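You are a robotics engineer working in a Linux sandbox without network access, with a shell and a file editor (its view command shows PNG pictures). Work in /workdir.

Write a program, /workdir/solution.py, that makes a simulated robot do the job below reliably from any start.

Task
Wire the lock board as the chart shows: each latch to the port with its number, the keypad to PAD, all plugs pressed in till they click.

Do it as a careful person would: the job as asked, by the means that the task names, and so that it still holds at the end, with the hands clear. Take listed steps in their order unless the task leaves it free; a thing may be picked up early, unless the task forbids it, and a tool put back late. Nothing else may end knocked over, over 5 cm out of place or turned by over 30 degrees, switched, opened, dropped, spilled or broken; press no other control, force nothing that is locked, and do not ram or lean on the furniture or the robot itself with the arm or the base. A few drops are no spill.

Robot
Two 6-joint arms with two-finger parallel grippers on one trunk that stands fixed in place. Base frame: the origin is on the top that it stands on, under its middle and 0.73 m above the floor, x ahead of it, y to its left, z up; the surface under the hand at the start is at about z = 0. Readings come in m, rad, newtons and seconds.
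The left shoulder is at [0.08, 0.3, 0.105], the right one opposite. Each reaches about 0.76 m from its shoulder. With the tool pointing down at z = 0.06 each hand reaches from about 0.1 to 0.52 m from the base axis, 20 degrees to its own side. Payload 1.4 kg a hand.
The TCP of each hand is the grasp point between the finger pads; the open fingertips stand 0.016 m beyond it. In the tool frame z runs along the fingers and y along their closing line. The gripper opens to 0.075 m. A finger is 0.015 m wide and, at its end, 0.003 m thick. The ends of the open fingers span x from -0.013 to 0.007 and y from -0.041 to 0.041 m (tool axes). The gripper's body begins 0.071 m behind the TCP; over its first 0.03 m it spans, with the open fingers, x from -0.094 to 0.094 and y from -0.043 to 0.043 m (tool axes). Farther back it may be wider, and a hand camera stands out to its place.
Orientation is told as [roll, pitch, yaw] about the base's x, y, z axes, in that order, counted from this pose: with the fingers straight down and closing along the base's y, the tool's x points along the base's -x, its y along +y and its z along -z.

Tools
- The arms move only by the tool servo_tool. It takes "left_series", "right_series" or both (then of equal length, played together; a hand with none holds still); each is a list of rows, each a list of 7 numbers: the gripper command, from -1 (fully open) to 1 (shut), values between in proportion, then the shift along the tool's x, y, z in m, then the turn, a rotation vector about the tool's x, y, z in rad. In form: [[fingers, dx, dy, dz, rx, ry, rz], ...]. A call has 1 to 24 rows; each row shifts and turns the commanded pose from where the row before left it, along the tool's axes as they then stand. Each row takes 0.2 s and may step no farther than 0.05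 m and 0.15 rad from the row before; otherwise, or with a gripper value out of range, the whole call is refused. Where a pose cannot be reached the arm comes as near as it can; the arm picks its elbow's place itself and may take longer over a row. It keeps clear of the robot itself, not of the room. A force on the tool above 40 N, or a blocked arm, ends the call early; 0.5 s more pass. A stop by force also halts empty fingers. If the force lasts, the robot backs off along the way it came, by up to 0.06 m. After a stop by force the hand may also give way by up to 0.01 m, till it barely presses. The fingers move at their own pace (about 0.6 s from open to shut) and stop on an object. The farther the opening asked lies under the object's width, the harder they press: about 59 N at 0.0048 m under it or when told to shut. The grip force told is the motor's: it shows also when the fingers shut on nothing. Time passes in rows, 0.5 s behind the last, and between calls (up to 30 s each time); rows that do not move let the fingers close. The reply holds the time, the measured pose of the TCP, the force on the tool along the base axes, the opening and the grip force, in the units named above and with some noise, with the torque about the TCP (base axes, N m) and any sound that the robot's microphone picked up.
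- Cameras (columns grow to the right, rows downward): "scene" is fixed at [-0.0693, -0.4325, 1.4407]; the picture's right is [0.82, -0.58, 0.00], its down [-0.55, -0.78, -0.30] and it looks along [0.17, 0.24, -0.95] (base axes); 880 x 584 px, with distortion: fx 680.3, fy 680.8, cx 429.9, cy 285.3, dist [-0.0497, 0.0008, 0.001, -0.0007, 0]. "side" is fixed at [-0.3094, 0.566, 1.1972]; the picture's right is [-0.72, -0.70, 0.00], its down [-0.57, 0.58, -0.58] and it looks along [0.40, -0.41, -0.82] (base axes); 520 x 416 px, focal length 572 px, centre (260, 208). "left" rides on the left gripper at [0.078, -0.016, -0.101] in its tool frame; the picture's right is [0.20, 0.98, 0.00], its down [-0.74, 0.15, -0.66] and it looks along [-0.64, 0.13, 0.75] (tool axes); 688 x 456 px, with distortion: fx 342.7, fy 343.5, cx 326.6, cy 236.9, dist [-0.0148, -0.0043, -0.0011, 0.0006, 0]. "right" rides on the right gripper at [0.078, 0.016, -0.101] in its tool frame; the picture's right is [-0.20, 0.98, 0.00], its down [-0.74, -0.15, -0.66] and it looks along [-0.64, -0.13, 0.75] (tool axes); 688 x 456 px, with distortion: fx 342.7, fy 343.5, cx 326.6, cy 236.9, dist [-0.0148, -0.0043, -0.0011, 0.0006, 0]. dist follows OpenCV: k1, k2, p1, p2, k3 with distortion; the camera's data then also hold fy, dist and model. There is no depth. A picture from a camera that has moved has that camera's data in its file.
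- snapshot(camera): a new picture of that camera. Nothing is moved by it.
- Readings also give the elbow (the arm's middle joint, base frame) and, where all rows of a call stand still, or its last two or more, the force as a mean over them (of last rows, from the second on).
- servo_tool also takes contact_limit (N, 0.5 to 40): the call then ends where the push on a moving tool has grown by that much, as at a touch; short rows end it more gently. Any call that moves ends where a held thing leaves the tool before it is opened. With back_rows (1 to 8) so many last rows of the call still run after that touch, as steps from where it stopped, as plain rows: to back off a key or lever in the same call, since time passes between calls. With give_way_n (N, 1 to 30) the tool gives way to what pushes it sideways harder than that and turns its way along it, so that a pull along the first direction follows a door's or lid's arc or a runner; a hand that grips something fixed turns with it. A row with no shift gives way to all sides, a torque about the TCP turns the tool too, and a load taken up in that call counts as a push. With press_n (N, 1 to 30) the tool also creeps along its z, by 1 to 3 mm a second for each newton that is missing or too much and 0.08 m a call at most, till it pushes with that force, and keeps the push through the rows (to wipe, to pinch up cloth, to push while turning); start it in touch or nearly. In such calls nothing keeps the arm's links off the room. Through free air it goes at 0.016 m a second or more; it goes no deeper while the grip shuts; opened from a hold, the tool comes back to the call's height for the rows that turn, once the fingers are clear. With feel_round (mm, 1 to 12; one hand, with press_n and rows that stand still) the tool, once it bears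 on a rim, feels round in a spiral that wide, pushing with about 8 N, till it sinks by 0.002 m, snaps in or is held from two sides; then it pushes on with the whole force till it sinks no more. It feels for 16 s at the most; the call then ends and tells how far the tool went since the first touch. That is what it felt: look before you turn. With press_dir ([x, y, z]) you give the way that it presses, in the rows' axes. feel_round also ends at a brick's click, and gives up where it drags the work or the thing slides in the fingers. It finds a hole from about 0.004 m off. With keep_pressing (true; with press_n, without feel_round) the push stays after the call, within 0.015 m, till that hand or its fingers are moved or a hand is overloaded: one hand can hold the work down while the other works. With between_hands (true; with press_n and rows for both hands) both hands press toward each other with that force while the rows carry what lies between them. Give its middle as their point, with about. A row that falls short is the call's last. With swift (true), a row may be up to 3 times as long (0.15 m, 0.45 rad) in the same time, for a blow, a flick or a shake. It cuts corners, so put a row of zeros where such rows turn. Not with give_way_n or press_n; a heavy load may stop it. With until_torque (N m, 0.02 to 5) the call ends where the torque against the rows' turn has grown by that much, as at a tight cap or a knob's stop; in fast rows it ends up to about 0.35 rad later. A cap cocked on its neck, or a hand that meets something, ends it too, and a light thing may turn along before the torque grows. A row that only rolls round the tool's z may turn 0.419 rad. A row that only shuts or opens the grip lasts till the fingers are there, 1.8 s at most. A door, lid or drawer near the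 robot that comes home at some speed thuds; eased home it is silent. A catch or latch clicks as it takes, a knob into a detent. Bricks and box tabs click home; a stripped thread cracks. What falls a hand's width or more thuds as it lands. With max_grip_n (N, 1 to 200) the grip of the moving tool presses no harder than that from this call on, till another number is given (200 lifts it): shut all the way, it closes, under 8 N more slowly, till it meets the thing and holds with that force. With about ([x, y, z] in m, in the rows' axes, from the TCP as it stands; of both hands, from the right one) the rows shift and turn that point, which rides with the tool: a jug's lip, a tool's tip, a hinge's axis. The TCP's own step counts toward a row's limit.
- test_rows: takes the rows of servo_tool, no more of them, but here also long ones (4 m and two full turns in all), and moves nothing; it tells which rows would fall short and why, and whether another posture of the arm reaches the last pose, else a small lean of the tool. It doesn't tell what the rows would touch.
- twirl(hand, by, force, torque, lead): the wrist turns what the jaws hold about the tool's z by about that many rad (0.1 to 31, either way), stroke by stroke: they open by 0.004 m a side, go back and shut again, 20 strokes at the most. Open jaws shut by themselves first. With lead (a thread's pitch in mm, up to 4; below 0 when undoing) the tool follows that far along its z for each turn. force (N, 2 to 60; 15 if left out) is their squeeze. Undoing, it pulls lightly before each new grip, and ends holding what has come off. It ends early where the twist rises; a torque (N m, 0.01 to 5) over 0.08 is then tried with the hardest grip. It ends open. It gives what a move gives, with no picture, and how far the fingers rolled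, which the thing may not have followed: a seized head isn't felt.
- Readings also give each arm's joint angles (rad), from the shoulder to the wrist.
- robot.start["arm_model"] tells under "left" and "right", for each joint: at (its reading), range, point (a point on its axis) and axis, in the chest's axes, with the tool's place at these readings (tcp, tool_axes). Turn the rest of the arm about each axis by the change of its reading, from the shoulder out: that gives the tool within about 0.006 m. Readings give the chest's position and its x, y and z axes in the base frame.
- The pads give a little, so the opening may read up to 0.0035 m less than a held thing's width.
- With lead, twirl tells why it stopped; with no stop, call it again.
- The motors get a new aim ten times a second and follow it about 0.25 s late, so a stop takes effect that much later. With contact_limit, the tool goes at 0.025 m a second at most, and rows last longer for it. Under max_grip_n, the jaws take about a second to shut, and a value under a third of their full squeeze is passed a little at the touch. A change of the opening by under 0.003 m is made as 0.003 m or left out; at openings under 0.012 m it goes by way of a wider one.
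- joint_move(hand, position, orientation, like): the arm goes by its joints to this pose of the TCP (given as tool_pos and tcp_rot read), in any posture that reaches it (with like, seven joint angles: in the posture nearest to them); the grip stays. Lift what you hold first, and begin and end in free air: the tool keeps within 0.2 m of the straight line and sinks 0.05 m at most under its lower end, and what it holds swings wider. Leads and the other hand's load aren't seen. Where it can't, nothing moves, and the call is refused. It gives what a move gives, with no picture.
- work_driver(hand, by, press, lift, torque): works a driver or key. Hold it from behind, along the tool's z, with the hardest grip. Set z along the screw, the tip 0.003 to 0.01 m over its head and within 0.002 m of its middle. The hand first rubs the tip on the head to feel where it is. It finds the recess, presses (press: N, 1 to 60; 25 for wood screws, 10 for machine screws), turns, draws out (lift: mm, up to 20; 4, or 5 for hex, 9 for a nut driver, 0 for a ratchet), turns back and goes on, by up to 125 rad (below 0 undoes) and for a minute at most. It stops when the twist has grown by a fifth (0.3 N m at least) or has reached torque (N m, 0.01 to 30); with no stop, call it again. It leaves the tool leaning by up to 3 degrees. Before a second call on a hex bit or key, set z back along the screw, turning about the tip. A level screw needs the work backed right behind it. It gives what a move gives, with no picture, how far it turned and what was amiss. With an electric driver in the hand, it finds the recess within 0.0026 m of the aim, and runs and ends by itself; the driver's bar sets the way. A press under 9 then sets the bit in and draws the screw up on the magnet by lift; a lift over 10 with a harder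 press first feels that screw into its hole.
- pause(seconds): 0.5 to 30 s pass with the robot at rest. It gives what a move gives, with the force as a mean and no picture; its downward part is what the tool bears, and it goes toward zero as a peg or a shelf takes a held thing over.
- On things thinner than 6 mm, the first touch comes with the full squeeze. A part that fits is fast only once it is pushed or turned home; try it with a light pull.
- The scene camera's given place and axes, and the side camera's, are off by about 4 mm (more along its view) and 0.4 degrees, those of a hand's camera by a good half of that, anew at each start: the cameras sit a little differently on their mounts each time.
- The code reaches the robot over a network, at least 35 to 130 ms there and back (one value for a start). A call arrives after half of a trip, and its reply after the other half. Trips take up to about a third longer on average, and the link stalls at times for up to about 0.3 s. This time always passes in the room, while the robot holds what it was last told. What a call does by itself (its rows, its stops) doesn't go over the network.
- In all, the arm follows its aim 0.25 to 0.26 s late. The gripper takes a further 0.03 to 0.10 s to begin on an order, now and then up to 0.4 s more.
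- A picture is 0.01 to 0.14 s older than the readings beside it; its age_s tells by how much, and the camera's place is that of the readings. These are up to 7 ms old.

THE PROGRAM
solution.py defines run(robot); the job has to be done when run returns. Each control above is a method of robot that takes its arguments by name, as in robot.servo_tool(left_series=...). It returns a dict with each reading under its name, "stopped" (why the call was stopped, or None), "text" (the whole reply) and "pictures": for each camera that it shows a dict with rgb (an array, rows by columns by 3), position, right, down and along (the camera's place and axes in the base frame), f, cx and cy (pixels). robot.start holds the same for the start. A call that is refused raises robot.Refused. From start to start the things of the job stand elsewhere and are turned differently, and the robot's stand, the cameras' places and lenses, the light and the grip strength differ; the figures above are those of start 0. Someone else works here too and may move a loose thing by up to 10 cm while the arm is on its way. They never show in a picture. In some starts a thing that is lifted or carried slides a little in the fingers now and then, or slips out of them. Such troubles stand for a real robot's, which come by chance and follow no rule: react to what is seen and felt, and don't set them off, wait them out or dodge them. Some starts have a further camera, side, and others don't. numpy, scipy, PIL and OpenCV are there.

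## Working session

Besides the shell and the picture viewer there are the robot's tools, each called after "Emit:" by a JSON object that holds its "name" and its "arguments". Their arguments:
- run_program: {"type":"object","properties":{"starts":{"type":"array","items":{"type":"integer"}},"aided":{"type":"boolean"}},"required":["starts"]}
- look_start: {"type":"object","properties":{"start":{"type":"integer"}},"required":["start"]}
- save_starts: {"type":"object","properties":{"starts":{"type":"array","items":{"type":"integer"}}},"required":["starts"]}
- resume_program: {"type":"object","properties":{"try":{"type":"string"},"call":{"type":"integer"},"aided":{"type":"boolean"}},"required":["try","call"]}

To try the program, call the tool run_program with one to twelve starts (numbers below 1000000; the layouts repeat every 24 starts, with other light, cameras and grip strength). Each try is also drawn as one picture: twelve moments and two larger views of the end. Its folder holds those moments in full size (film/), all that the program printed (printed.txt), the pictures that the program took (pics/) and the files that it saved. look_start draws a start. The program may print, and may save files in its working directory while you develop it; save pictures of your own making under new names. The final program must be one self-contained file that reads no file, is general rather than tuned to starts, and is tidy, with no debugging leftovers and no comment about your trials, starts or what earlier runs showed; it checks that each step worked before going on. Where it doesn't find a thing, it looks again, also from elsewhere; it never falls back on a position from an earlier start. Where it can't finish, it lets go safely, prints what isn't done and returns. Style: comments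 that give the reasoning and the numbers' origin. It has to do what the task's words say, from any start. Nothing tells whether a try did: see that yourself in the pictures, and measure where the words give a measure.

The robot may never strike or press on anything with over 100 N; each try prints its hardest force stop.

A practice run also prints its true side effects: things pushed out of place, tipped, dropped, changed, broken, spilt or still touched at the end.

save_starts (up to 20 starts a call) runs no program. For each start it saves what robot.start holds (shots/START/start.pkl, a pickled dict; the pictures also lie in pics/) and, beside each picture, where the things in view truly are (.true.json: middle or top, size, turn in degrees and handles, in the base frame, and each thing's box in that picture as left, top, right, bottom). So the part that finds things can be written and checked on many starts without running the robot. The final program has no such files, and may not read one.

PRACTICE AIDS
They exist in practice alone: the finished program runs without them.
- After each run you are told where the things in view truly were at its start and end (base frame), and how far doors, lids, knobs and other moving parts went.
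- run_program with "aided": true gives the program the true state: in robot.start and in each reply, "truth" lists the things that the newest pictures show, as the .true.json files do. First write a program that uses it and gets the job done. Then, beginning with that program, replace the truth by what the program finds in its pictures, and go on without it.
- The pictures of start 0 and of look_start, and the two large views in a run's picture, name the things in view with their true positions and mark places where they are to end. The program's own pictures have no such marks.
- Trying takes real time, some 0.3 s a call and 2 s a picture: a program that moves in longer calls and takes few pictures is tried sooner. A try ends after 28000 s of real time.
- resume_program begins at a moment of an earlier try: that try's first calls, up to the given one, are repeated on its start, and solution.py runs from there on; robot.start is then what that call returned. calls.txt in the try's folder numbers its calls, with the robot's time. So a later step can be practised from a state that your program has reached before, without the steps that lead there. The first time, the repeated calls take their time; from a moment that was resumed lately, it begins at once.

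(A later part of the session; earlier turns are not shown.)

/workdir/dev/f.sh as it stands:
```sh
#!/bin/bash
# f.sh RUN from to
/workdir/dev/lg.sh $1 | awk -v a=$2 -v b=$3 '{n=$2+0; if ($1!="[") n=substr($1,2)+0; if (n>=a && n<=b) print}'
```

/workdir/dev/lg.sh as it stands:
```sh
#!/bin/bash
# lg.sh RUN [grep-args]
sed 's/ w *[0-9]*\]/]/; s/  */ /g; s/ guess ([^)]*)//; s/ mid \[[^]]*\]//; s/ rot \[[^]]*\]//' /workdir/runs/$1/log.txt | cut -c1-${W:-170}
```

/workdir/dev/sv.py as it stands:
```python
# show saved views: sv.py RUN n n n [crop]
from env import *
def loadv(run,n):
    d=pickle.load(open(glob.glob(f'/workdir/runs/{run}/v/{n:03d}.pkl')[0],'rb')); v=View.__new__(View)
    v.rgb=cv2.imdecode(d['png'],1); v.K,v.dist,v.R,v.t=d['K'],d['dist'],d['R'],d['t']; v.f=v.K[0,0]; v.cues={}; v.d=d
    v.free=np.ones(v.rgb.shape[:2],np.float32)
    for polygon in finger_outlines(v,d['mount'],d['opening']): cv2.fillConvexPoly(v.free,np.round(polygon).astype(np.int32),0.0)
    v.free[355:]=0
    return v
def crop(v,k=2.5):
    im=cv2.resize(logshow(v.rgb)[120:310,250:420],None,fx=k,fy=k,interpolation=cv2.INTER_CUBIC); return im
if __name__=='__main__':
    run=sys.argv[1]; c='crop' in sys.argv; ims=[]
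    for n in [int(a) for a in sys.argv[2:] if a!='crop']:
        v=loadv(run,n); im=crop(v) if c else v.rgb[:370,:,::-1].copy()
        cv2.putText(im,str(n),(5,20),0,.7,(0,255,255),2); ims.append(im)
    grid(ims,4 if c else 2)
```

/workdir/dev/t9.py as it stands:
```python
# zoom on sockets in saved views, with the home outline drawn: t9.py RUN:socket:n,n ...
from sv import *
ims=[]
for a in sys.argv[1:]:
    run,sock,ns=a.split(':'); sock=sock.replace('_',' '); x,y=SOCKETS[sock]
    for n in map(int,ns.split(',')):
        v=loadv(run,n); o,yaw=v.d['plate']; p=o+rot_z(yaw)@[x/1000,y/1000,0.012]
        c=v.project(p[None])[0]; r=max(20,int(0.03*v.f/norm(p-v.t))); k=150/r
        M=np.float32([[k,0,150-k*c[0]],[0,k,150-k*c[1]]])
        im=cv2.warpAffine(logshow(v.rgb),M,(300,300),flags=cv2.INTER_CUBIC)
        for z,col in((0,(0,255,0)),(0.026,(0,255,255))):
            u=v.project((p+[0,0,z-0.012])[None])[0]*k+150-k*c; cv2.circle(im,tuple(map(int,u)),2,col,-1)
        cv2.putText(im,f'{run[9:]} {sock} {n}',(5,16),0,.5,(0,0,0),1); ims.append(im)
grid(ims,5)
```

```bash
cd /workdir; s(){ echo "== $1 $2"; W=150 dev/f.sh 056_start$1 $2 $3 | cut -c1-150; }; s 139 60 71; s 139 305 314; s 141 207 214; s 142 655 662; s 136 500 510; s 140 628 635; s 141 552 560
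```

```text
== 139 60
[ 60 106.5] v17 right [-173.3 -146.2 167.6] f-90 t-30 r0 marks 26 d[-4.1 -0.4 -1.6] 
[ 60 106.5] plugs (0.0s) b[-128.6 100.4 9.1] hd60 tl91 y0.0 q0.89
[ 62 108.2] v18 right [-230. -127.9 172.5] f-120 t-30 r0 marks 32 d[-1.2 -1.6 -1.3] 
[ 62 108.2] plugs (0.1s) b[-127.6 101.3 8.7] hd60 tl91 y0.0 q0.92
[ 62 108.2] trace [-127.6 101.3 8.7] 0.31; last [-127.6 93.9 18.9] zmax 76
[ 62 108.2] END b[-127.6 101.3 8.7] hd60 tl91 y0.0 q0.92
[ 62 108.2] best of 1: 8.4 b[-127.6 101.3 8.7] hd60 tl91 y0.0 q0.92 left [-132.2 93.4 18.8] f60 t36 r-0
[ 67 122.9] v19 left [-149.1 66.3 60.7] f60 t36 r-1 marks 14 d[-0. 1.6 -1.7] 
[ 67 122.9] track b[-128.9 99.4 11. ] hd61 tl91 y1.0 q0.93 
[ 67 122.9] grasp 5.3 [-132.5 93. 18.6] f61 t36 r1 (x1.5 y0.0 z10.5 a55 n) 0.032
[ 69 124.6] v20 left [-137. 82.1 32.2] f61 t36 r0 marks 8 d[ 0.6 -1.7 -0.7] 
[ 69 124.6] track b[-128.7 99.5 10.5] hd61 tl91 y1.0 q0.93 
[ 70 126.2] !! servo_tool heard None stopped stopped in row 3 (left hand): the force on the tool passed its limit at 40 N (the readings are from after
[ 71 126.9] RECOVER <run_path>.Setback: the left arm was stopped: stopped in row 3 (left hand): the force on the tool passed its limit at 40 N (the re
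== 139 305
[ 306 503.0] v86 left [ -65.1 -250.2 70.3] f-171 t4 r0 marks 14 d[ 1. 0.3 -3.3] 
[ 306 503.0] plugs (0.7s) r[ -71.3 -250.9 7.5] hd179 tl35 y0.2 q0.63; r[-122.6 -255.9 10.4] hd-145 tl88 y0.0 q0.57; r[-123.1 -236.2 5.3] hd-158 tl90 y
[ 306 503.0] track r[ -71. -251.2 7.2] hd-171 tl90 y0.0 q0.77 
[ 306 503.0] grasp 6.5 [ -67.4 -250.5 15.4] f-171 t5 r-1 (x3.0 y0.0 z8.5 a85) 0.032
[ 308 505.6] v87 left [ -65.5 -250. 33.8] f-171 t5 r-0 marks 5 d[ 1.3 1.3 -0.1] 
[ 308 505.6] plugs (0.6s) r[ -70.8 -251.6 6.1] hd-171 tl90 y0.0 q0.76; r[ -89. -239.1 7.3] hd18 tl90 y0.0 q0.45; r[-122.6 -238.1 10.2] hd-157 tl92 y0.
[ 308 505.6] track r[ -70.8 -251.6 6.1] hd-171 tl90 y0.0 q0.76 
[ 310 508.3] settled off [ 1. -0.8 12.4]
[ 311 509.3] bear [-0.3 0.2 -3.7] aim [ -67. -251. 3.8] got [ -66.2 -251.5 16. ] F [ 0.9 0. 10.8]
[ 313 515.8] !! servo_tool heard None stopped stopped in row 1 (left hand): the force on the tool passed its limit at 40 N (the readings are from afte
[ 314 516.5] RECOVER <run_path>.Setback: the left arm was stopped: stopped in row 1 (left hand): the force on the tool passed its limit at 40 N (the r
== 141 207
[ 207 322.8] v69 left [-133. 32.5 75.7] f-146 t5 r-1 marks 15 d[-0.3 -0.1 -0.1] 
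[ 207 322.8] track b[-139.3 27.2 4.3] hd-147 tl89 y0.0 q0.88 
[ 207 322.8] grasp 10.6 [-135.7 29. 17.5] f-147 t4 r2 (x3.0 y0.0 z13.5 a85) 0.032
[ 209 324.9] v70 left [-135.9 31.6 35.8] f-147 t5 r2 marks 6 d[0.4 0.3 0.2] 
[ 209 324.9] plugs (0.2s) b[-143.7 29.6 12.1] hd-155 tl92 y0.9 q0.92
[ 209 324.9] track b[-143.7 29.6 12.1] hd-155 tl92 y0.9 q0.92 
[ 209 324.9] grasp 9.6 [-140.5 32. 20.2] f-155 t7 r-5 (x3.0 y0.0 z8.5 a85 n) 0.032
[ 211 328.4] settled off [-0.7 1.4 0.4]
[ 213 334.7] !! servo_tool heard None stopped stopped in row 1 (left hand): the force on the tool passed its limit at 40 N (the readings are from afte
[ 214 335.4] RECOVER <run_path>.Setback: the left arm was stopped: stopped in row 1 (left hand): the force on the tool passed its limit at 40 N (the r
== 142 655
[ 655 1057.6] v172 left [-15.1 262.7 183.1] f-30 t46 r0 marks 11 d[-0.7 0.8 1.5] 
[ 655 1057.6] plugs (0.4s) r[-20.6 274.4 7.9] hd164 tl90 y0.0 q0.94; r[ 63.5 -158.6 34. ] hd102 tl56 y0.4 q0.56; r[ 88.2 -160. 8.1] hd-72 tl90 y0.0 q0
[ 655 1057.6] trace [-20.6 274.4 7.9] 0.26; last [ 9.7 266.5 3.2] zmax 77
[ 655 1057.6] END r[-20.6 274.4 7.9] hd164 tl90 y0.0 q0.94
[ 655 1057.6] best of 1: 13.9 r[-20.6 274.4 7.9] hd164 tl90 y0.0 q0.94 left [-17. 273.4 16.1] f164 t5 r0
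[ 658 1068.5] v173 left [ -9.7 266. 70.2] f165 t5 r1 marks 0 d[0. 0. 0.] 
[ 658 1068.5] track r[-21.3 275. 3.4] hd163 tl90 y0.1 q0.87 
[ 658 1068.5] grasp 7.4 [-17.9 273.4 11.6] f163 t5 r4 (x3.0 y0.0 z8.5 a85) 0.032
[ 660 1070.3] v174 left [-16.2 270.8 24.8] f163 t5 r3 marks 0 d[0. 0. 0.] 
[ 660 1070.3] plugs (0.2s) r[-22.1 276.1 6. ] hd163 tl91 y1.0 q0.75
[ 660 1070.3] track r[-22.2 276.1 6.1] hd163 tl90 y1.0 q0.76 
[ 661 1071.7] !! servo_tool heard None stopped stopped in row 2 (left hand): the force on the tool passed its limit at 40 N (the readings are from aft
[ 662 1072.5] RECOVER <run_path>.Setback: the left arm was stopped: stopped in row 2 (left hand): the force on the tool passed its limit at 40 N (the 
== 136 500
[ 500 896.5] settled off [ 0.5 1. -0.2]
[ 501 897.9] bear [1.5 4.1 0. ] aim [-108.5 141.7 15.9] got [-108.9 142.8 14.2] F [ 0.8 -1.6 -4. ]
[ 503 899.0] v136 left [-112.6 131.3 57.6] f71 t-32 r-0 marks 6 d[-0.3 -0.3 -0.4] 
[ 503 899.0] held (x-2.6 y-0.0 z15.6 a63) q0.67 span 15.0 tip [-112.5 132. 26.9] 
[ 504 900.8] settled off [-0.6 0.2 0.9]
[ 505 902.3] bear [1.4 3.9 0. ] aim [-109.1 140. 12.9] got [-110.1 138.1 12.8] F [ 2.9 -2.6 -1.8]
[ 507 903.3] v137 left [-113.9 134.8 60.6] f71 t-30 r-0 marks 12 d[ 0.5 -0. -0.4] 
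[ 507 903.3] held (x-3.0 y-0.0 z15.8 a54) q0.64 span 15.0 tip [-114.3 133.8 28.4] 
[ 508 905.2] settled off [-0.1 0.2 -0.8]
[ 509 907.3] !! servo_tool heard None stopped stopped in row 4 (left hand): the held thing left the tool; the commanded pose is now the measured one
[ 510 908.1] RECOVER <run_path>.Setback: the left arm was stopped: stopped in row 4 (left hand): the held thing left the tool; the commanded pose is n
== 140 628
[ 628 1095.5] v173 left [ 91. 182.8 50.5] f180 t-20 r1 marks 0 d[0. 0. 0.] 
[ 628 1095.5] held (x-0.9 y-0.1 z14.9 a48) q0.85 span 15.1 tip [ 86.7 183.1 17.4] 
[ 629 1097.2] settled off [-1. -1.3 1.2]
[ 630 1098.5] bear [-5.7 0. 0. ] aim [ 76.5 180. 12.4] got [ 83.5 179.5 5.1] F [ 7.8 -0.4 1. ]
[ 632 1099.5] v174 left [ 88.2 180.1 57.1] f-180 t-20 r-0 marks 0 d[0. 0. 0.] 
[ 632 1099.5] held (x-3.1 y-0.1 z17.2 a46) q0.84 span 15.1 tip [ 87.4 180. 22.2] 
[ 633 1100.9] settled off [0.4 1.6 1. ]
[ 634 1102.5] !! servo_tool heard None stopped stopped in row 4 (left hand): the held thing left the tool; the commanded pose is now the measured one
[ 635 1103.3] RECOVER <run_path>.Setback: the left arm was stopped: stopped in row 4 (left hand): the held thing left the tool; the commanded pose is 
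== 141 552
[ 553 947.3] v165 left [ -4.7 -204.1 48.5] f90 t-32 r-2 marks 4 d[0.1 0.7 0.3] 
[ 553 947.3] held (x-3.1 y0.4 z13.8 a60 n) q0.89 span 13.8 tip [ -5.3 -203.5 19.1] 
[ 554 948.7] settled off [0.3 1.5 0.8]
[ 555 950.2] bear [0. 5. 0.] aim [ -0.5 -194.8 12.7] got [ -0.5 -191.7 9.8] F [-0.2 -2.6 -0.1]
[ 557 951.1] v166 left [ -4.1 -197. 52.9] f90 t-25 r-1 marks 4 d[-0. -0.1 0.2] 
[ 557 951.1] held (x-7.2 y0.2 z16.8 a46 n) q0.92 span 13.8 tip [ -4.6 -202.9 20.2] 
[ 558 952.7] settled off [ 0. -1.5 0.3]
[ 559 954.2] !! servo_tool heard None stopped stopped in row 4 (left hand): the held thing left the tool; the commanded pose is now the measured one
[ 560 955.0] RECOVER <run_path>.Setback: the left arm was stopped: stopped in row 4 (left hand): the held thing left the tool; the commanded pose is n
```

```bash
cd /workdir; W=140 dev/f.sh 056_start139 987 1070 | grep -v "plugs (\|held (\|GAUGED" | cut -c1-135 | head -70; echo ...; W=140 dev/f.sh 056_start139 1420 1456 | grep -v "plugs (\|held (\|GAUGED" | cut -c1-135
```

```text
[ 987 1651.0] !! servo_tool heard pop stopped None
[ 987 1651.0] bear [ 0. 0. 10.] aim [ 0. 28. 21.] got [14. 28.2 51.5] F [ 0.3 0.2 -3.1]
[ 987 1651.0] way out [ 40. -250. 6.] f165 t-15 r0
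[ 989 1652.0] v275 left [ 4.6 28.7 96.8] f165 t-20 r1 marks 7 d[-0.2 -1.5 0.1] 
[ 989 1652.0] cp source [ 0. 28. 31.]
[ 989 1652.0] INSERT port 2 (x-4.0 y-0.0 z6.8 a8 n) facing 120
[ 991 1654.7] v276 left [-13.1 29.5 82.9] f121 t-9 r-1 marks 6 d[0.6 0.3 0.6] 
[ 994 1657.3] v277 left [-17.5 29.4 115.3] f150 t-9 r-2 marks 11 d[-0.6 -1.9 1.2] 
[ 994 1657.3] SWEEP?
[ 995 1657.3] v278 left [-17.5 29.5 115.3] f150 t-9 r-2 marks 11 d[-0. 0. -0.] 
[ 995 1657.3] swept
[ 996 1661.2] land [-13.9 27. 17.8] F [1.7 0. 5.2]
[ 997 1661.2] v279 left [-15.9 31.1 45.2] f121 t-12 r-1 marks 3 d[ 0.8 -1.3 -0.8] TIP [-13.1 25.7 17. ]
[ 998 1664.3] land [-2.4 27.4 17.5] F [ 0.5 -0.1 3.2]
[ 999 1664.3] v280 left [-5.3 32.5 45. ] f120 t-15 r-1 marks 3 d[-0.3 -0.1 0.5] TIP [-2.7 27.2 18. ]
[1000 1667.3] land [-0.5 28.6 18.1] F [ 0.5 -0.4 2.9]
[1001 1667.3] v281 left [-3.6 34.1 45.4] f120 t-15 r0 marks 4 d[-0.2 0.4 0.3] TIP [-0.7 29. 18.4]
[1002 1670.3] land [ 1.8 26.4 18.5] F [ 1.6 -0.7 6.3]
[1003 1670.3] v282 left [-1.2 31.5 45.7] f120 t-15 r-0 marks 5 d[-0.1 -0.1 0.3] TIP [ 1.7 26.3 18.8]
[1004 1673.3] land [-0.8 29.3 18.3] F [1.8 0.6 2.6]
[1005 1673.3] v283 left [-3.8 34.4 45.4] f120 t-15 r-0 marks 3 d[-0. -0.1 0.2] TIP [-0.9 29.1 18.4]
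[1006 1676.2] land [-1.6 26.6 18.4] F [1.9 0.4 2.7]
[1007 1676.2] v284 left [-4.4 32.1 45.2] f120 t-15 r-0 marks 4 d[ 0. 0.3 -0.2] TIP [-1.6 26.9 18.3]
[1008 1679.2] land [ 0.5 28.5 17.8] F [-0.6 -0.3 2.2]
[1009 1679.2] v285 left [-2.2 33.6 45. ] f120 t-15 r-0 marks 4 d[-0. -0.2 0.2] TIP [ 0.5 28.3 18. ]
[1010 1682.2] land [ 3.9 30.3 18.9] F [3. 0.4 4.9]
[1011 1682.2] v286 left [ 0.6 35.3 45.9] f120 t-15 r1 marks 5 d[-0.1 -0.2 0. ] TIP [ 3.8 30.2 18.9]
[1012 1685.2] land [ 2.6 29. 18.8] F [ 1.3 -0.5 5.4]
[1013 1685.2] v287 left [-0.2 34.2 45.9] f120 t-15 r0 marks 5 d[0.2 0.1 0.2] TIP [ 2.8 29.2 18.9]
[1014 1688.1] land [ 1.7 24.3 18.8] F [-3. 0. 2.5]
[1015 1688.1] v288 left [-1.3 29.3 46. ] f120 t-15 r0 marks 5 d[-0. -0.3 0.2] TIP [ 1.7 24. 19. ]
[1019 1691.8] v289 left [ 3.2 35.1 85.2] f120 t-13 r-0 marks 6 d[-0.3 -0.5 0.1] 
[1019 1691.8] SWEEP?
[1020 1691.8] v290 left [ 3.2 35.1 85.1] f120 t-13 r-0 marks 6 d[-0. -0. -0.1] 
[1020 1691.8] swept
[1021 1695.2] land [ 0.6 34. 17.7] F [-3.3 1. 2.1]
[1022 1695.2] v291 left [-1.6 39.8 45.2] f121 t-18 r-1 marks 4 d[ 0.4 -0.2 0.4] TIP [ 1. 33.8 18.2]
[1023 1698.3] land [-0. 28. 18.3] F [ 0.8 -1. 1.9]
[1024 1698.3] v292 left [-3.4 34.2 45.5] f120 t-19 r-0 marks 4 d[-0.1 0.2 0.1] TIP [-0.1 28.2 18.4]
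[1025 1701.3] land [ 1.5 25.9 17.7] F [-1.8 1.4 6.5]
[1026 1701.3] v293 left [-2.1 32.3 45.1] f120 t-18 r0 marks 4 d[-0.1 0.6 0.2] TIP [ 1.4 26.5 18. ]
[1027 1704.3] land [-1.3 30.3 18.2] F [1. 0.9 2.4]
[1028 1704.3] v294 left [-4.8 36. 45.3] f120 t-19 r-0 marks 4 d[-0.1 -0.3 -0.1] TIP [-1.5 30. 18.2]
[1029 1707.3] land [-0.7 26.8 17.8] F [1.9 0.3 3.4]
[1030 1707.3] v295 left [-4. 33. 45.] f120 t-19 r-0 marks 4 d[-0. 0.2 0.1] TIP [-0.7 26.9 17.9]
[1031 1710.2] land [ 1.5 29. 17.9] F [-1.4 0.9 3.5]
[1032 1710.2] v296 left [-1.9 34.7 45.2] f120 t-18 r-0 marks 4 d[ 0. -0.2 0.1] TIP [ 1.5 28.8 18. ]
[1033 1713.2] land [ 0.1 24.1 18.3] F [-4. 1.9 1.1]
[1034 1713.2] v297 left [-3.1 30.5 45.5] f120 t-18 r-0 marks 4 d[ 0.1 0.5 -0. ] TIP [ 0.2 24.6 18.3]
[1035 1716.2] land [ 3.6 23.2 17.9] F [-0.3 0.8 4.3]
[1036 1716.2] v298 left [ 0.4 29.1 45.3] f120 t-18 r0 marks 4 d[0.1 0.1 0.2] TIP [ 3.8 23.3 18.1]
[1037 1719.2] land [ 1.3 26.2 18.4] F [1.8 0.2 5.5]
[1038 1719.2] v299 left [-2.2 31.9 45.5] f120 t-19 r0 marks 4 d[-0.1 -0.1 -0.1] TIP [ 1.2 26. 18.3]
[1039 1722.2] land [ 3.5 23.6 18. ] F [-2.3 -1.2 2.5]
[1040 1722.2] v300 left [-0.1 29.6 45.3] f120 t-19 r0 marks 4 d[-0.2 0.1 0.1] TIP [ 3.3 23.7 18.2]
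[1044 1725.7] v301 left [-11.1 27.2 85.1] f120 t-20 r0 marks 8 d[-0.4 -0.4 0.6] 
[1044 1725.7] SWEEP?
[1045 1725.7] v302 left [-11.1 27.2 85.1] f120 t-20 r0 marks 8 d[-0. -0. -0.] 
[1045 1725.7] swept
[1046 1729.0] land [-14. 25.1 17.3] F [-4.4 1.3 2.1]
[1047 1729.0] v303 left [-16.3 30.9 45.8] f120 t-13 r-1 marks 3 d[ 0.6 -0.1 0. ] TIP [-13.5 24.9 17.3]
[1048 1732.2] land [-0.2 27.9 17.2] F [0.9 0.5 3.6]
[1049 1732.2] v304 left [-3.2 33.4 45. ] f120 t-13 r-0 marks 4 d[-0.1 0.2 0. ] TIP [-0.3 28.1 17.2]
[1050 1735.2] land [ 0.6 25.5 17.7] F [-0.8 1.3 3.5]
[1051 1735.2] v305 left [-2.3 30.9 45.4] f120 t-14 r-0 marks 4 d[ 0.1 -0.1 -0. ] TIP [ 0.7 25.4 17.7]
[1052 1738.1] land [-1.9 29.8 17.6] F [1. 0.6 5.1]
[1053 1738.1] v306 left [-4.9 35.3 45.4] f120 t-14 r0 marks 3 d[0.1 0.1 0. ] TIP [-1.8 29.9 17.7]
[1054 1741.1] land [-0.2 27.7 17.9] F [0.7 1. 2.4]
[1055 1741.1] v307 left [-3.5 33.3 45.6] f120 t-13 r0 marks 3 d[-0.2 0.3 -0. ] TIP [-0.4 28. 17.9]
[1056 1744.1] land [-2.4 26.3 17.9] F [-3.2 -0.1 4. ]
...
[1421 2251.2] settled off [1.8 2.3 0.6]
[1422 2252.6] bear [-3.1 0. 0. ] aim [ 78.1 -180. 12.1] got [ 79.2 -177.9 15.9] F [10.6 -5.5 1. ]
[1424 2253.5] v435 left [ 80.5 -169.9 67.9] f-179 t-19 r-1 marks 3 d[-0.3 -0.5 0.2] 
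[1425 2255.1] INSERT port 2 (x-4.8 y-0.0 z17.4 a31) facing 120
[1427 2258.0] v436 left [-16.3 39.9 88.3] f121 t-33 r-0 marks 6 d[-0.2 -1.3 0.2] 
[1430 2260.6] v437 left [-18.3 44.4 120.7] f149 t-34 r-1 marks 10 d[-0.4 0.4 0. ] 
[1430 2260.6] SWEEP?
[1431 2260.6] v438 left [-18.4 44.4 120.7] f149 t-34 r-1 marks 10 d[-0.1 -0. -0. ] 
[1433 2266.0] bear [-3.6 -1.8 -2.5] aim [-21.4 26. 18. ] got [-26.3 31.6 18.8] F [6. 3.6 0.9]
[1434 2266.8] swept
[1435 2269.5] land [-14.1 28.8 16.9] F [-3.8 -0.7 4.3]
[1436 2269.5] v439 left [-20.1 40.1 52.3] f121 t-31 r-1 marks 4 d[ 0.2 -0.3 1. ] TIP [-13.7 28.4 17.9]
[1437 2272.7] land [ 0.2 27.7 16.5] F [1.9 1.2 5.2]
[1438 2272.7] v440 left [-6.3 39. 50.8] f120 t-31 r0 marks 4 d[ 0.1 0.1 -0.1] TIP [ 0.2 27.8 16.4]
[1439 2274.7] bear [ -0. -0. -18.] aim [ 0. 28. 9.] got [-1.6 29.8 8.4] F [ 1. 1.3 15.9]
[1440 2276.4] bear [ -0. -0. -26.] aim [ 0. 28. 9.] got [-4. 28.8 7. ] F [ 1. 1.3 19.8]
[1445 2280.7] v441 left [-2.3 48.2 86.5] f121 t-32 r-0 marks 5 d[-0.2 0.4 0.4] 
[1445 2280.7] SWEEP?
[1446 2280.7] v442 left [-2.3 48.2 86.6] f121 t-32 r-0 marks 5 d[-0. 0.1 0. ] 
[1446 2280.7] swept
[1447 2284.1] land [ 2.2 37. 17.1] F [2.2 1.4 7. ]
[1448 2284.1] v443 left [-4. 48.8 52.5] f121 t-30 r-1 marks 4 d[ 0.3 -0.2 0.5] TIP [ 2.5 36.8 17.7]
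[1449 2287.2] land [ 1. 27. 16.6] F [2.6 0.8 4.1]
[1450 2287.2] v444 left [-5.8 37.8 51.3] f120 t-29 r0 marks 5 d[ 0. -0.6 -0.2] TIP [ 1. 26.4 16.4]
[1451 2289.2] bear [ -0. -0. -18.] aim [ 0. 28. 9.] got [-0.8 29.2 8.3] F [ 2. 0.9 16.6]
[1452 2291.0] !! servo_tool heard snap stopped None
[1452 2291.0] bear [ -0. -0. -26.] aim [ 0. 28. 9.] got [-3.3 27.9 5.8] F [-0.7 0.9 21.5]
[1456 2295.4] === CONNECT inspect
```

```bash
cd /workdir/dev; python3 t9.py 056_start139:port_2:275,276,278,279,281,289,291,292,301,304,436,438,439,440,442,443,444,445 056_start137:port_3:218,219 >/dev/null
```

```text
(no output)
```

View /workdir/dev/t.png

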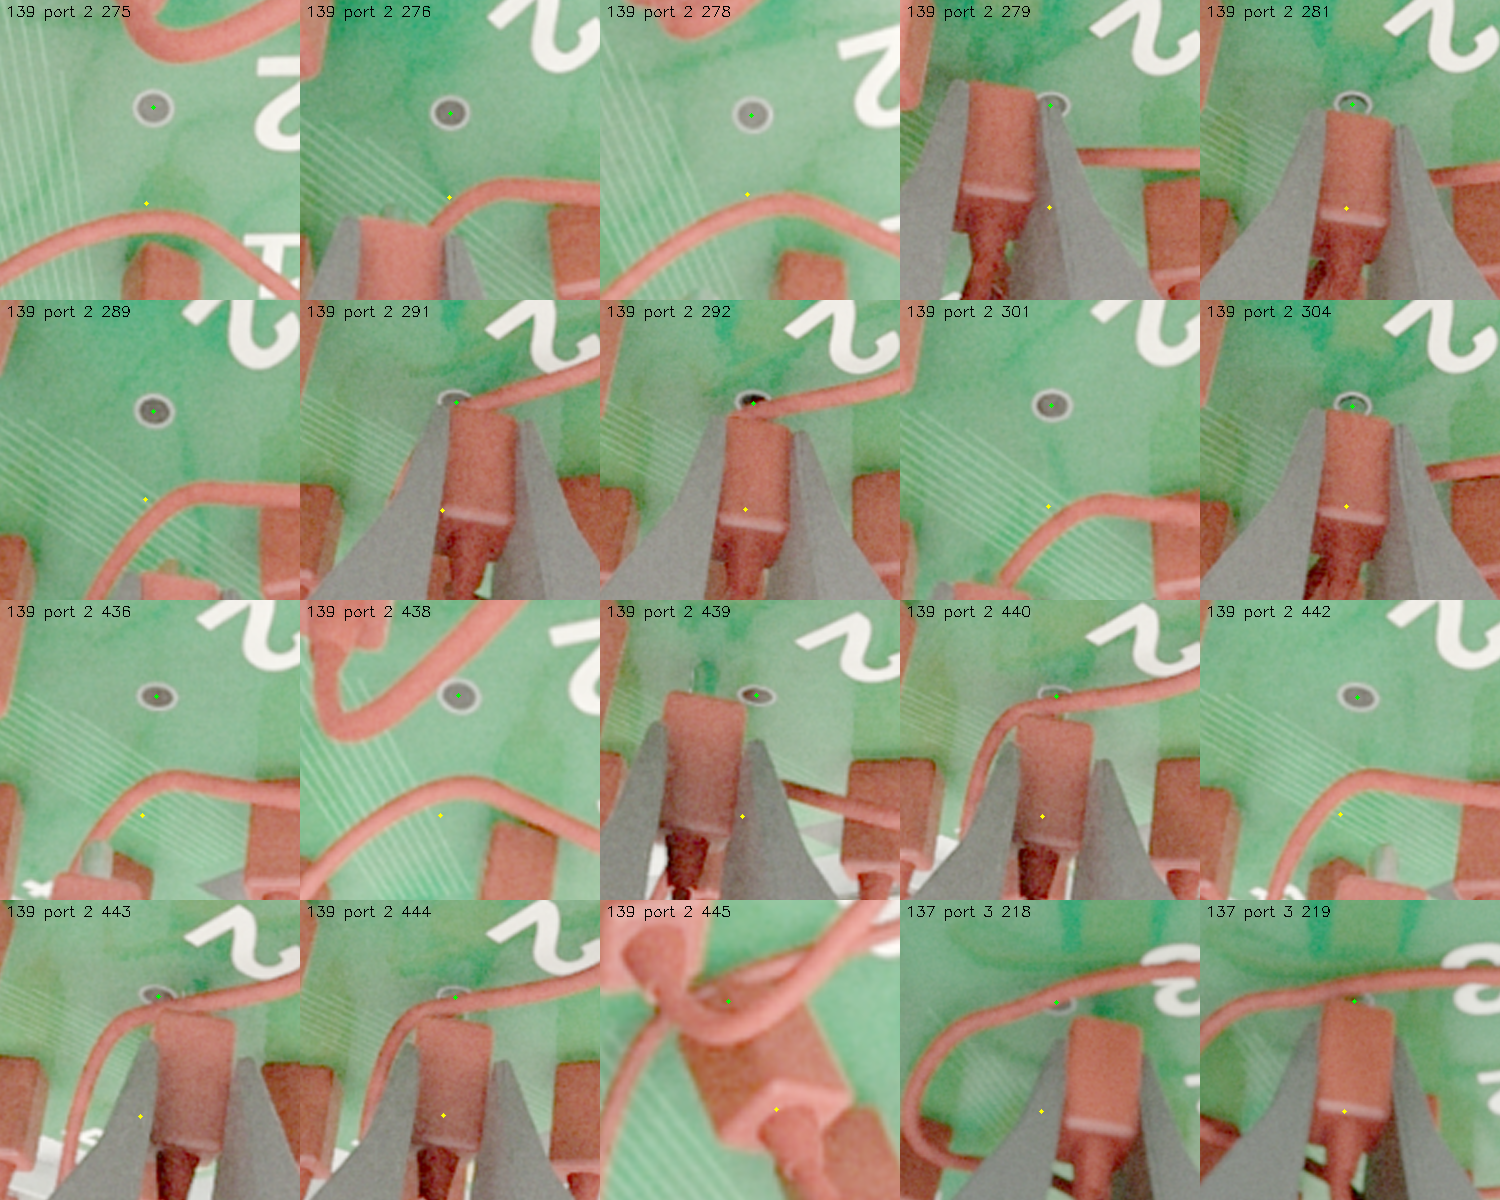

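```bash
cd /workdir; s(){ echo "== $1 $2"; W=170 dev/f.sh 056_start$1 $2 $3 | grep -v "plugs (\| v[0-9]* \|swept" | sed 's/ F \[.*//; s/^\[ *\([0-9]*\) [^]]*\]/\1/' | cut -c1-110 | tr '\n' ';' | cut -c1-2300; echo; }; s 137 892 930; s 137 1077 1137; s 141 84 160; s 135 600 642; s 139 345 420; s 136 320 358
```

```text
== 137 892
892 !! servo_tool heard pop stopped None;892 bear [ 0. 0. 10.] aim [-165. -97. 18.] got [-158.5 -101.4 31.2];892 way out [-140. -30. 6.] f180 t-15 r0;894 held (x-0.1 y0.6 z16.7 a22 n) q0.77 span 14.0 tip [-159.7 -101. 48.8] ;894 cp source [-165. -97. 31.];894 INSERT keypad (x-0.1 y0.6 z16.7 a22 n) facing 180;896 held (x-0.2 y0.6 z17.0 a23 n) q0.72 span 14.0 tip [-150.5 -96.6 48.7] ;896 SWEEP?;898 land [-152.5 -97.3 17.5];899 held (x-0.5 y0.6 z17.4 a22 n) q0.76 span 14.0 tip [-152. -97.8 17.3] ;899 GAUGED (x-0.2 y0.5 z16.5 a22 n) tip [-152.6 -97.9 18. ];900 land [-164.9 -97.1 13.5];902 bear [ -0. -0. -18.] aim [-165. -97. 6.] got [-167.7 -95.1 7.2];903 bear [ -0. -0. -26.] aim [-165. -97. 6.] got [-168.1 -94.8 6.2];908 held (x0.1 y0.4 z16.8 a19 n) q0.76 span 14.0 tip [-178.3 -97.4 50.2] ;908 SWEEP?;910 land [-180.8 -97.2 17.1];911 held (x0.3 y0.5 z16.4 a20 n) q0.73 span 14.0 tip [-181.8 -97.7 17.8] ;911 GAUGED (x0.4 y0.5 z16.1 a20 n) tip [-181.9 -97.7 18. ];912 land [-164.9 -96.9 14.2];914 bear [ -0. -0. -18.] aim [-165. -97. 6.] got [-167.1 -95.3 6.8];915 bear [ -0. -0. -26.] aim [-165. -97. 6.] got [-168. -94.1 5.6];920 held (x0.7 y0.3 z16.1 a16 n) q0.79 span 14.0 tip [-152.1 -100. 49.4] ;920 SWEEP?;922 land [-153.2 -97.5 17.6];923 held (x0.3 y0.4 z16.6 a18 n) q0.73 span 14.0 tip [-153.6 -97.2 17.1] ;923 GAUGED (x0.7 y0.3 z15.6 a18 n) tip [-154.3 -97.3 18. ];924 land [-164.6 -96.8 15. ];926 bear [ -0. -0. -18.] aim [-165. -97. 6.] got [-166.4 -96.4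 6.4];927 bear [ -0. -0. -26.] aim [-165. -97. 6.] got [-167.8 -94.5 4.7];930 RECOVER <run_path>.Setback: the plug does not click into keypad;

== 137 1077
1077 held (x-1.6 y0.2 z12.2 a20) q0.63 span 14.3 tip [-149.6 -100.4 46.4] ;1077 SWEEP?;1079 land [-148.2 -97.4 17.8];1080 held (x-1.7 y0.2 z12.4 a19) q0.66 span 14.3 tip [-148.7 -98.5 17.6] ;1080 GAUGED (x-1.5 y0.1 z11.9 a19) tip [-148.7 -98.2 18. ];1081 land [-166.4 -94.9 18.1];1083 land [-164.4 -98.1 17.4];1085 land [-163.9 -98.6 17.6];1087 land [-166.3 -93.8 18. ];1089 land [-165.5 -95.6 18. ];1091 land [-167.4 -96.5 17.7];1093 land [-162.6 -97.7 17.6];1095 land [-165.1 -100.5 17.8];1097 land [-165.1 -100.7 17.7];1102 held (x-0.9 y-0.0 z11.6 a17) q0.69 span 14.3 tip [-176.9 -97.6 51.2] ;1102 SWEEP?;1104 land [-178.6 -95.1 18. ];1105 held (x-1.2 y0.2 z11.5 a20) q0.70 span 14.3 tip [-179.3 -94.9 18.2] ;1105 GAUGED (x-1.3 y0.3 z11.7 a20) tip [-179.3 -95.1 18. ];1106 land [-163.3 -96.4 18.4];1108 land [-165. -97.3 17.5];1110 land [-165.1 -99.1 17.9];1112 land [-165.8 -94.6 18.4];1114 land [-166.7 -97.5 17.9];1116 land [-161.9 -97.6 17.8];1118 land [-163.4 -97.1 17.7];1120 land [-166.3 -102.2 17.9];1122 land [-164. -91.9 18.2];1127 held (x-0.2 y-0.2 z10.9 a15) q0.70 span 14.3 tip [-145.8 -98.6 47.9] ;1127 SWEEP?;1129 land [-149.9 -95.8 18.4];1130 held (x-1.3 y0.4 z11.7 a25) q0.59 span 14.3 tip [-149.8 -93.2 18.4] ;1130 GAUGED (x-1.5 y0.5 z12.1 a25) tip [-149.7 -93.4 18. ];1131 land [-164. -95.6 17. ];1133 bear [ -0. -0. -18.] aim [-165. -97. 6.] got [-167.7 -94.7 12.6];1134 bear [ -0. -0. -26.] aim [-165. -97. 6.] got [-167.6 -94.1 12.3];1137 RECOVER <run_path>.Setback: the plug does not click into keypad;

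== 141 84
84 held (x-5.6 y0.1 z17.7 a34) q0.96 span 14.9 tip [-83.4 75.4 22. ] ;85 INSERT PAD (x-5.6 y0.1 z17.7 a34) facing 90;88 held (x-5.6 y0.1 z17.7 a32) q0.93 span 15.0 tip [-67. -0.3 49.9] ;89 land [-68.4 1.6 17.4];90 held (x-6.2 y0.2 z18.3 a33) q0.83 span 15.0 tip [-68.4 0.8 17.8] ;90 GAUGED (x-6.1 y0.2 z18.0 a33) tip [-68.4 1. 18. ];91 land [-87.3 -1.9 18.2];93 land [-81.5 -2.6 18.9];95 land [-82.9 4. 18.1];97 land [-80.8 -3.5 19.3];99 land [-83.4 -1.9 18.8];101 land [-78. 5.3 18.4];103 land [-85.9 -1.1 17.9];105 land [-82.2 -3.3 18.9];107 land [-82.5 3.7 18.7];112 held (x-5.5 y0.0 z17.6 a37) q0.86 span 15.0 tip [-95.8 3.1 49.1] ;112 SWEEP?;114 land [-87.1 -0.9 18.3];115 held (x-6.0 y0.2 z18.0 a36) q0.88 span 15.0 tip [-85.4 -2.2 18.2] ;115 GAUGED (x-6.0 y0.2 z18.4 a36) tip [-85.4 -2.4 18. ];116 land [-97.4 -1.4 17.9];118 land [-83.9 2.4 17.5];120 land [-78.4 -2.2 19.7];122 land [-84. 1.7 17.4];124 land [-80.2 -1.9 19.5];126 land [-83.3 3.4 17.7];128 land [-84. -4.6 19.6];130 land [-75.5 5.8 18. ];132 land [-85.8 -2.7 18.8];137 held (x-5.6 y0.1 z17.8 a35) q0.92 span 15.0 tip [-70.5 -1.8 47. ] ;137 SWEEP?;139 land [-68.9 0.9 17.9];140 held (x-5.7 y0.2 z17.8 a36) q0.85 span 15.0 tip [-68.8 2.3 18.1] ;140 GAUGED (x-5.7 y0.2 z17.9 a36) tip [-68.8 2.3 18. ];141 land [-86. -2. 19.1];143 land [-84.8 -0.2 18.1];145 land [-83.8 2.8 17.7];147 land [-74.4 1.9 19.2];149 land [-74.6 -2.7 17.9];151 land [-88. 1.2 17.9];153 land [-85.8 -0.3 18. ];155 land [-84. -1.4 19.1];157 land [-84.1 2.2 17.9];160 RECOVER <run_path>.Setback: the plug does not click into PAD;

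== 135 600
601 held (x-3.4 y0.0 z2.5 a17 n) q0.57 span 13.8 tip [ 75.1 -125.9 30.9] ;601 held (x-3.3 y-0.0 z2.4 a16 n) q0.58 span 13.8 tip [ 75.1 -125.8 31.1] ;605 INSERT latch 2 (x-3.4 y0.0 z2.5 a17 n) facing 120;607 held (x-3.5 y-0.1 z2.6 a15 n) q0.90 span 13.8 tip [ 54.7 -155.7 49.4] ;608 land [ 56.5 -154. 17. ];609 held (x-3.5 y-0.1 z2.6 a15 n) q0.91 span 13.8 tip [ 56.5 -154.2 17. ] ;609 GAUGED (x-3.0 y-0.2 z1.4 a15 n) tip [ 56. -153.5 18. ];610 land [ 61.9 -149.2 16.2];612 bear [ -0. -0. -18.] aim [ 62. -150. 9.] got [ 60. -150.3 7.8];613 bear [ -0. -0. -26.] aim [ 62. -150. 9.] got [ 58.9 -148. 5.1];618 held (x-3.4 y-0.1 z2.4 a15 n) q0.92 span 13.8 tip [ 69.5 -143.8 46.6] ;618 SWEEP?;620 land [ 71.2 -145.3 17.2];621 held (x-3.5 y-0.1 z2.5 a15 n) q0.90 span 13.8 tip [ 72.3 -143.5 17.9] ;621 GAUGED (x-3.5 y-0.1 z2.4 a15 n) tip [ 72.2 -143.5 18. ];622 land [ 61.9 -150.1 15.5];624 !! servo_tool heard None stopped stopped in row 6 (left hand): the force on the tool passed its limit at 4;626 bear [ -0. -0. -26.] aim [ 62. -150. 9.] got [ 59.1 -148.5 4.8];631 held (x-3.3 y-0.1 z2.3 a15 n) q0.93 span 13.8 tip [ 56. -155.7 43.3] ;631 SWEEP?;633 land [ 54.3 -155. 16.1];634 held (x-3.4 y-0.1 z2.4 a15 n) q0.88 span 13.8 tip [ 54.3 -155. 16. ] ;634 GAUGED (x-2.4 y-0.3 z0.1 a15 n) tip [ 53.4 -153.7 18. ];635 land [ 61.4 -149.6 15.8];637 !! servo_tool heard None stopped stopped in row 6 (left hand): the force on the tool passed its limit at 4;639 bear [ -0. -0. -26.] aim [ 62. -150. 9.] got [ 57.7 -147.9 3.3];642 RECOVER <run_path>.Setback: the plug does not click into latch 2;

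== 139 345
346 INSERT latch 2 (x-2.1 y0.1 z15.8 a39) facing 195;348 held (x-2.1 y0.1 z15.8 a42) q0.86 span 14.9 tip [ 65. -157.7 49.9] ;349 land [ 63.9 -158.5 15.4];350 held (x-2.2 y0.0 z16.1 a40) q0.87 span 14.9 tip [ 64.7 -158.3 15.3] ;350 GAUGED (x-2.1 y0.4 z12.3 a40) tip [ 62.1 -158.6 18. ];351 land [ 61.5 -151.2 18.8];353 land [ 61.1 -150.7 18.3];355 land [ 60.1 -149.7 17.2];357 land [ 64. -150.3 20.3];359 land [ 60.8 -150.3 18.8];361 land [ 64.9 -147.8 20.6];363 land [ 63.6 -148.4 19.9];365 land [ 65.6 -150.4 20.7];367 land [ 65.3 -149.3 20.8];372 held (x-2.1 y0.0 z15.8 a42) q0.89 span 14.9 tip [ 58.9 -143.6 39.2] ;372 SWEEP?;374 land [ 58.6 -140.4 14.7];375 held (x-2.0 y0.0 z15.8 a42) q0.86 span 14.9 tip [ 58.8 -140.3 14.7] ;375 GAUGED (x-1.9 y0.4 z11.2 a42) tip [ 55.6 -140.8 18. ];376 land [ 62.3 -150.8 17.6];378 land [ 63. -150.2 17.5];380 land [ 65.5 -149.3 17.4];382 land [ 60.1 -151.1 18.1];384 land [ 61.2 -150.7 17.8];386 land [ 62.2 -151.9 17.8];388 land [ 60.7 -147.9 17.8];390 land [ 66.1 -149. 17.7];392 land [ 59.4 -151.6 17.7];397 held (x-2.1 y0.0 z15.8 a43) q0.90 span 14.9 tip [ 61. -156.8 35.6] ;397 SWEEP?;399 land [ 64.1 -159.3 13.5];400 held (x-2.0 y0.1 z15.6 a41) q0.89 span 14.9 tip [ 64.5 -159.2 13.5] ;400 GAUGED (x-1.8 y0.6 z9.3 a41) tip [ 60.1 -159.8 18. ];401 land [ 61.7 -149.6 18.9];403 land [ 64.3 -150.1 19.2];405 land [ 62.3 -151.5 18.8];407 land [ 57.8 -149.5 19.2];409 land [ 60.6 -151.8 18.6];411 land [ 59.3 -149.4 19. ];413 land [ 62.1 -153. 18.7];415 land [ 59.6 -147.1 19.5];417 land [ 62.6 -148.2 19. ];420 RECOVER <run_path>.Setback: the plug does not click into latch 2;

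== 136 320
320 INSERT port 5 (x-11.3 y-0.2 z18.5 a31 n) facing 195;322 held (x-11.3 y-0.1 z18.6 a27 n) q0.64 span 14.0 tip [ 7.6 -30.6 51.9] ;323 land [ -0.4 -30.9 17.4];324 held (x-7.0 y-0.2 z17.9 a27 n) q0.35 span 14.0 tip [ -5.2 -32.7 16.5] ;324 GAUGED (x-11.3 y-0.1 z18.4 a27 n) tip [ -1.3 -31.6 18. ];325 land [ 2.1 -27.4 16.3];327 bear [ -0. -0. -18.] aim [ 0. -28. 9.] got [ -2.2 -29.5 9.4];328 bear [ -0. -0. -26.] aim [ 0. -28. 9.] got [ -4.5 -25.1 -0.5];333 held (x-7.7 y-0.6 z20.5 a37 n) q0.36 span 14.0 tip [-12. -22.7 41.4] ;333 held (x-2.6 y-0.7 z11.8 a40 n) q0.54 span 14.0 tip [-21.6 -25.3 47.2] ;336 held (x-11.3 y-0.0 z18.4 a29 n) q0.73 span 14.0 tip [ -6.5 -26.1 67.4] ;336 SWEEP?;338 land [ -2.4 -18.3 16.5];339 held (x-7.7 y-0.3 z18.0 a28 n) q0.45 span 14.0 tip [ -4.7 -19.9 16.5] ;339 GAUGED (x-11.2 y-0.1 z18.2 a29 n) tip [ -2.3 -19. 18. ];340 land [ 0.1 -28.9 17. ];342 bear [ -0. -0. -18.] aim [ 0. -28. 9.] got [ -2.2 -28.2 6.5];343 bear [ -0. -0. -26.] aim [ 0. -28. 9.] got [ -4.5 -25. -0.4];348 held (x-11.3 y-0.0 z18.5 a29 n) q0.67 span 14.0 tip [ -0.8 -30.9 44.5] ;348 SWEEP?;350 land [ 1.6 -31.8 17.4];351 held (x-7.8 y-0.5 z19.6 a25 n) q0.33 span 14.0 tip [ 0.4 -32.9 15.3] ;351 GAUGED (x-11.3 y-0.1 z18.4 a29 n) tip [ 1.5 -32.3 18. ];352 land [ 0.8 -28. 16.1];354 bear [ -0. -0. -18.] aim [ 0. -28. 9.] got [ -1.9 -28. 6.3];355 bear [ -0. -0. -26.] aim [ 0. -28. 9.] got [ -4. -25.9 3.6];358 RECOVER <run_path>.Setback: the plug does not click into port 5;
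```

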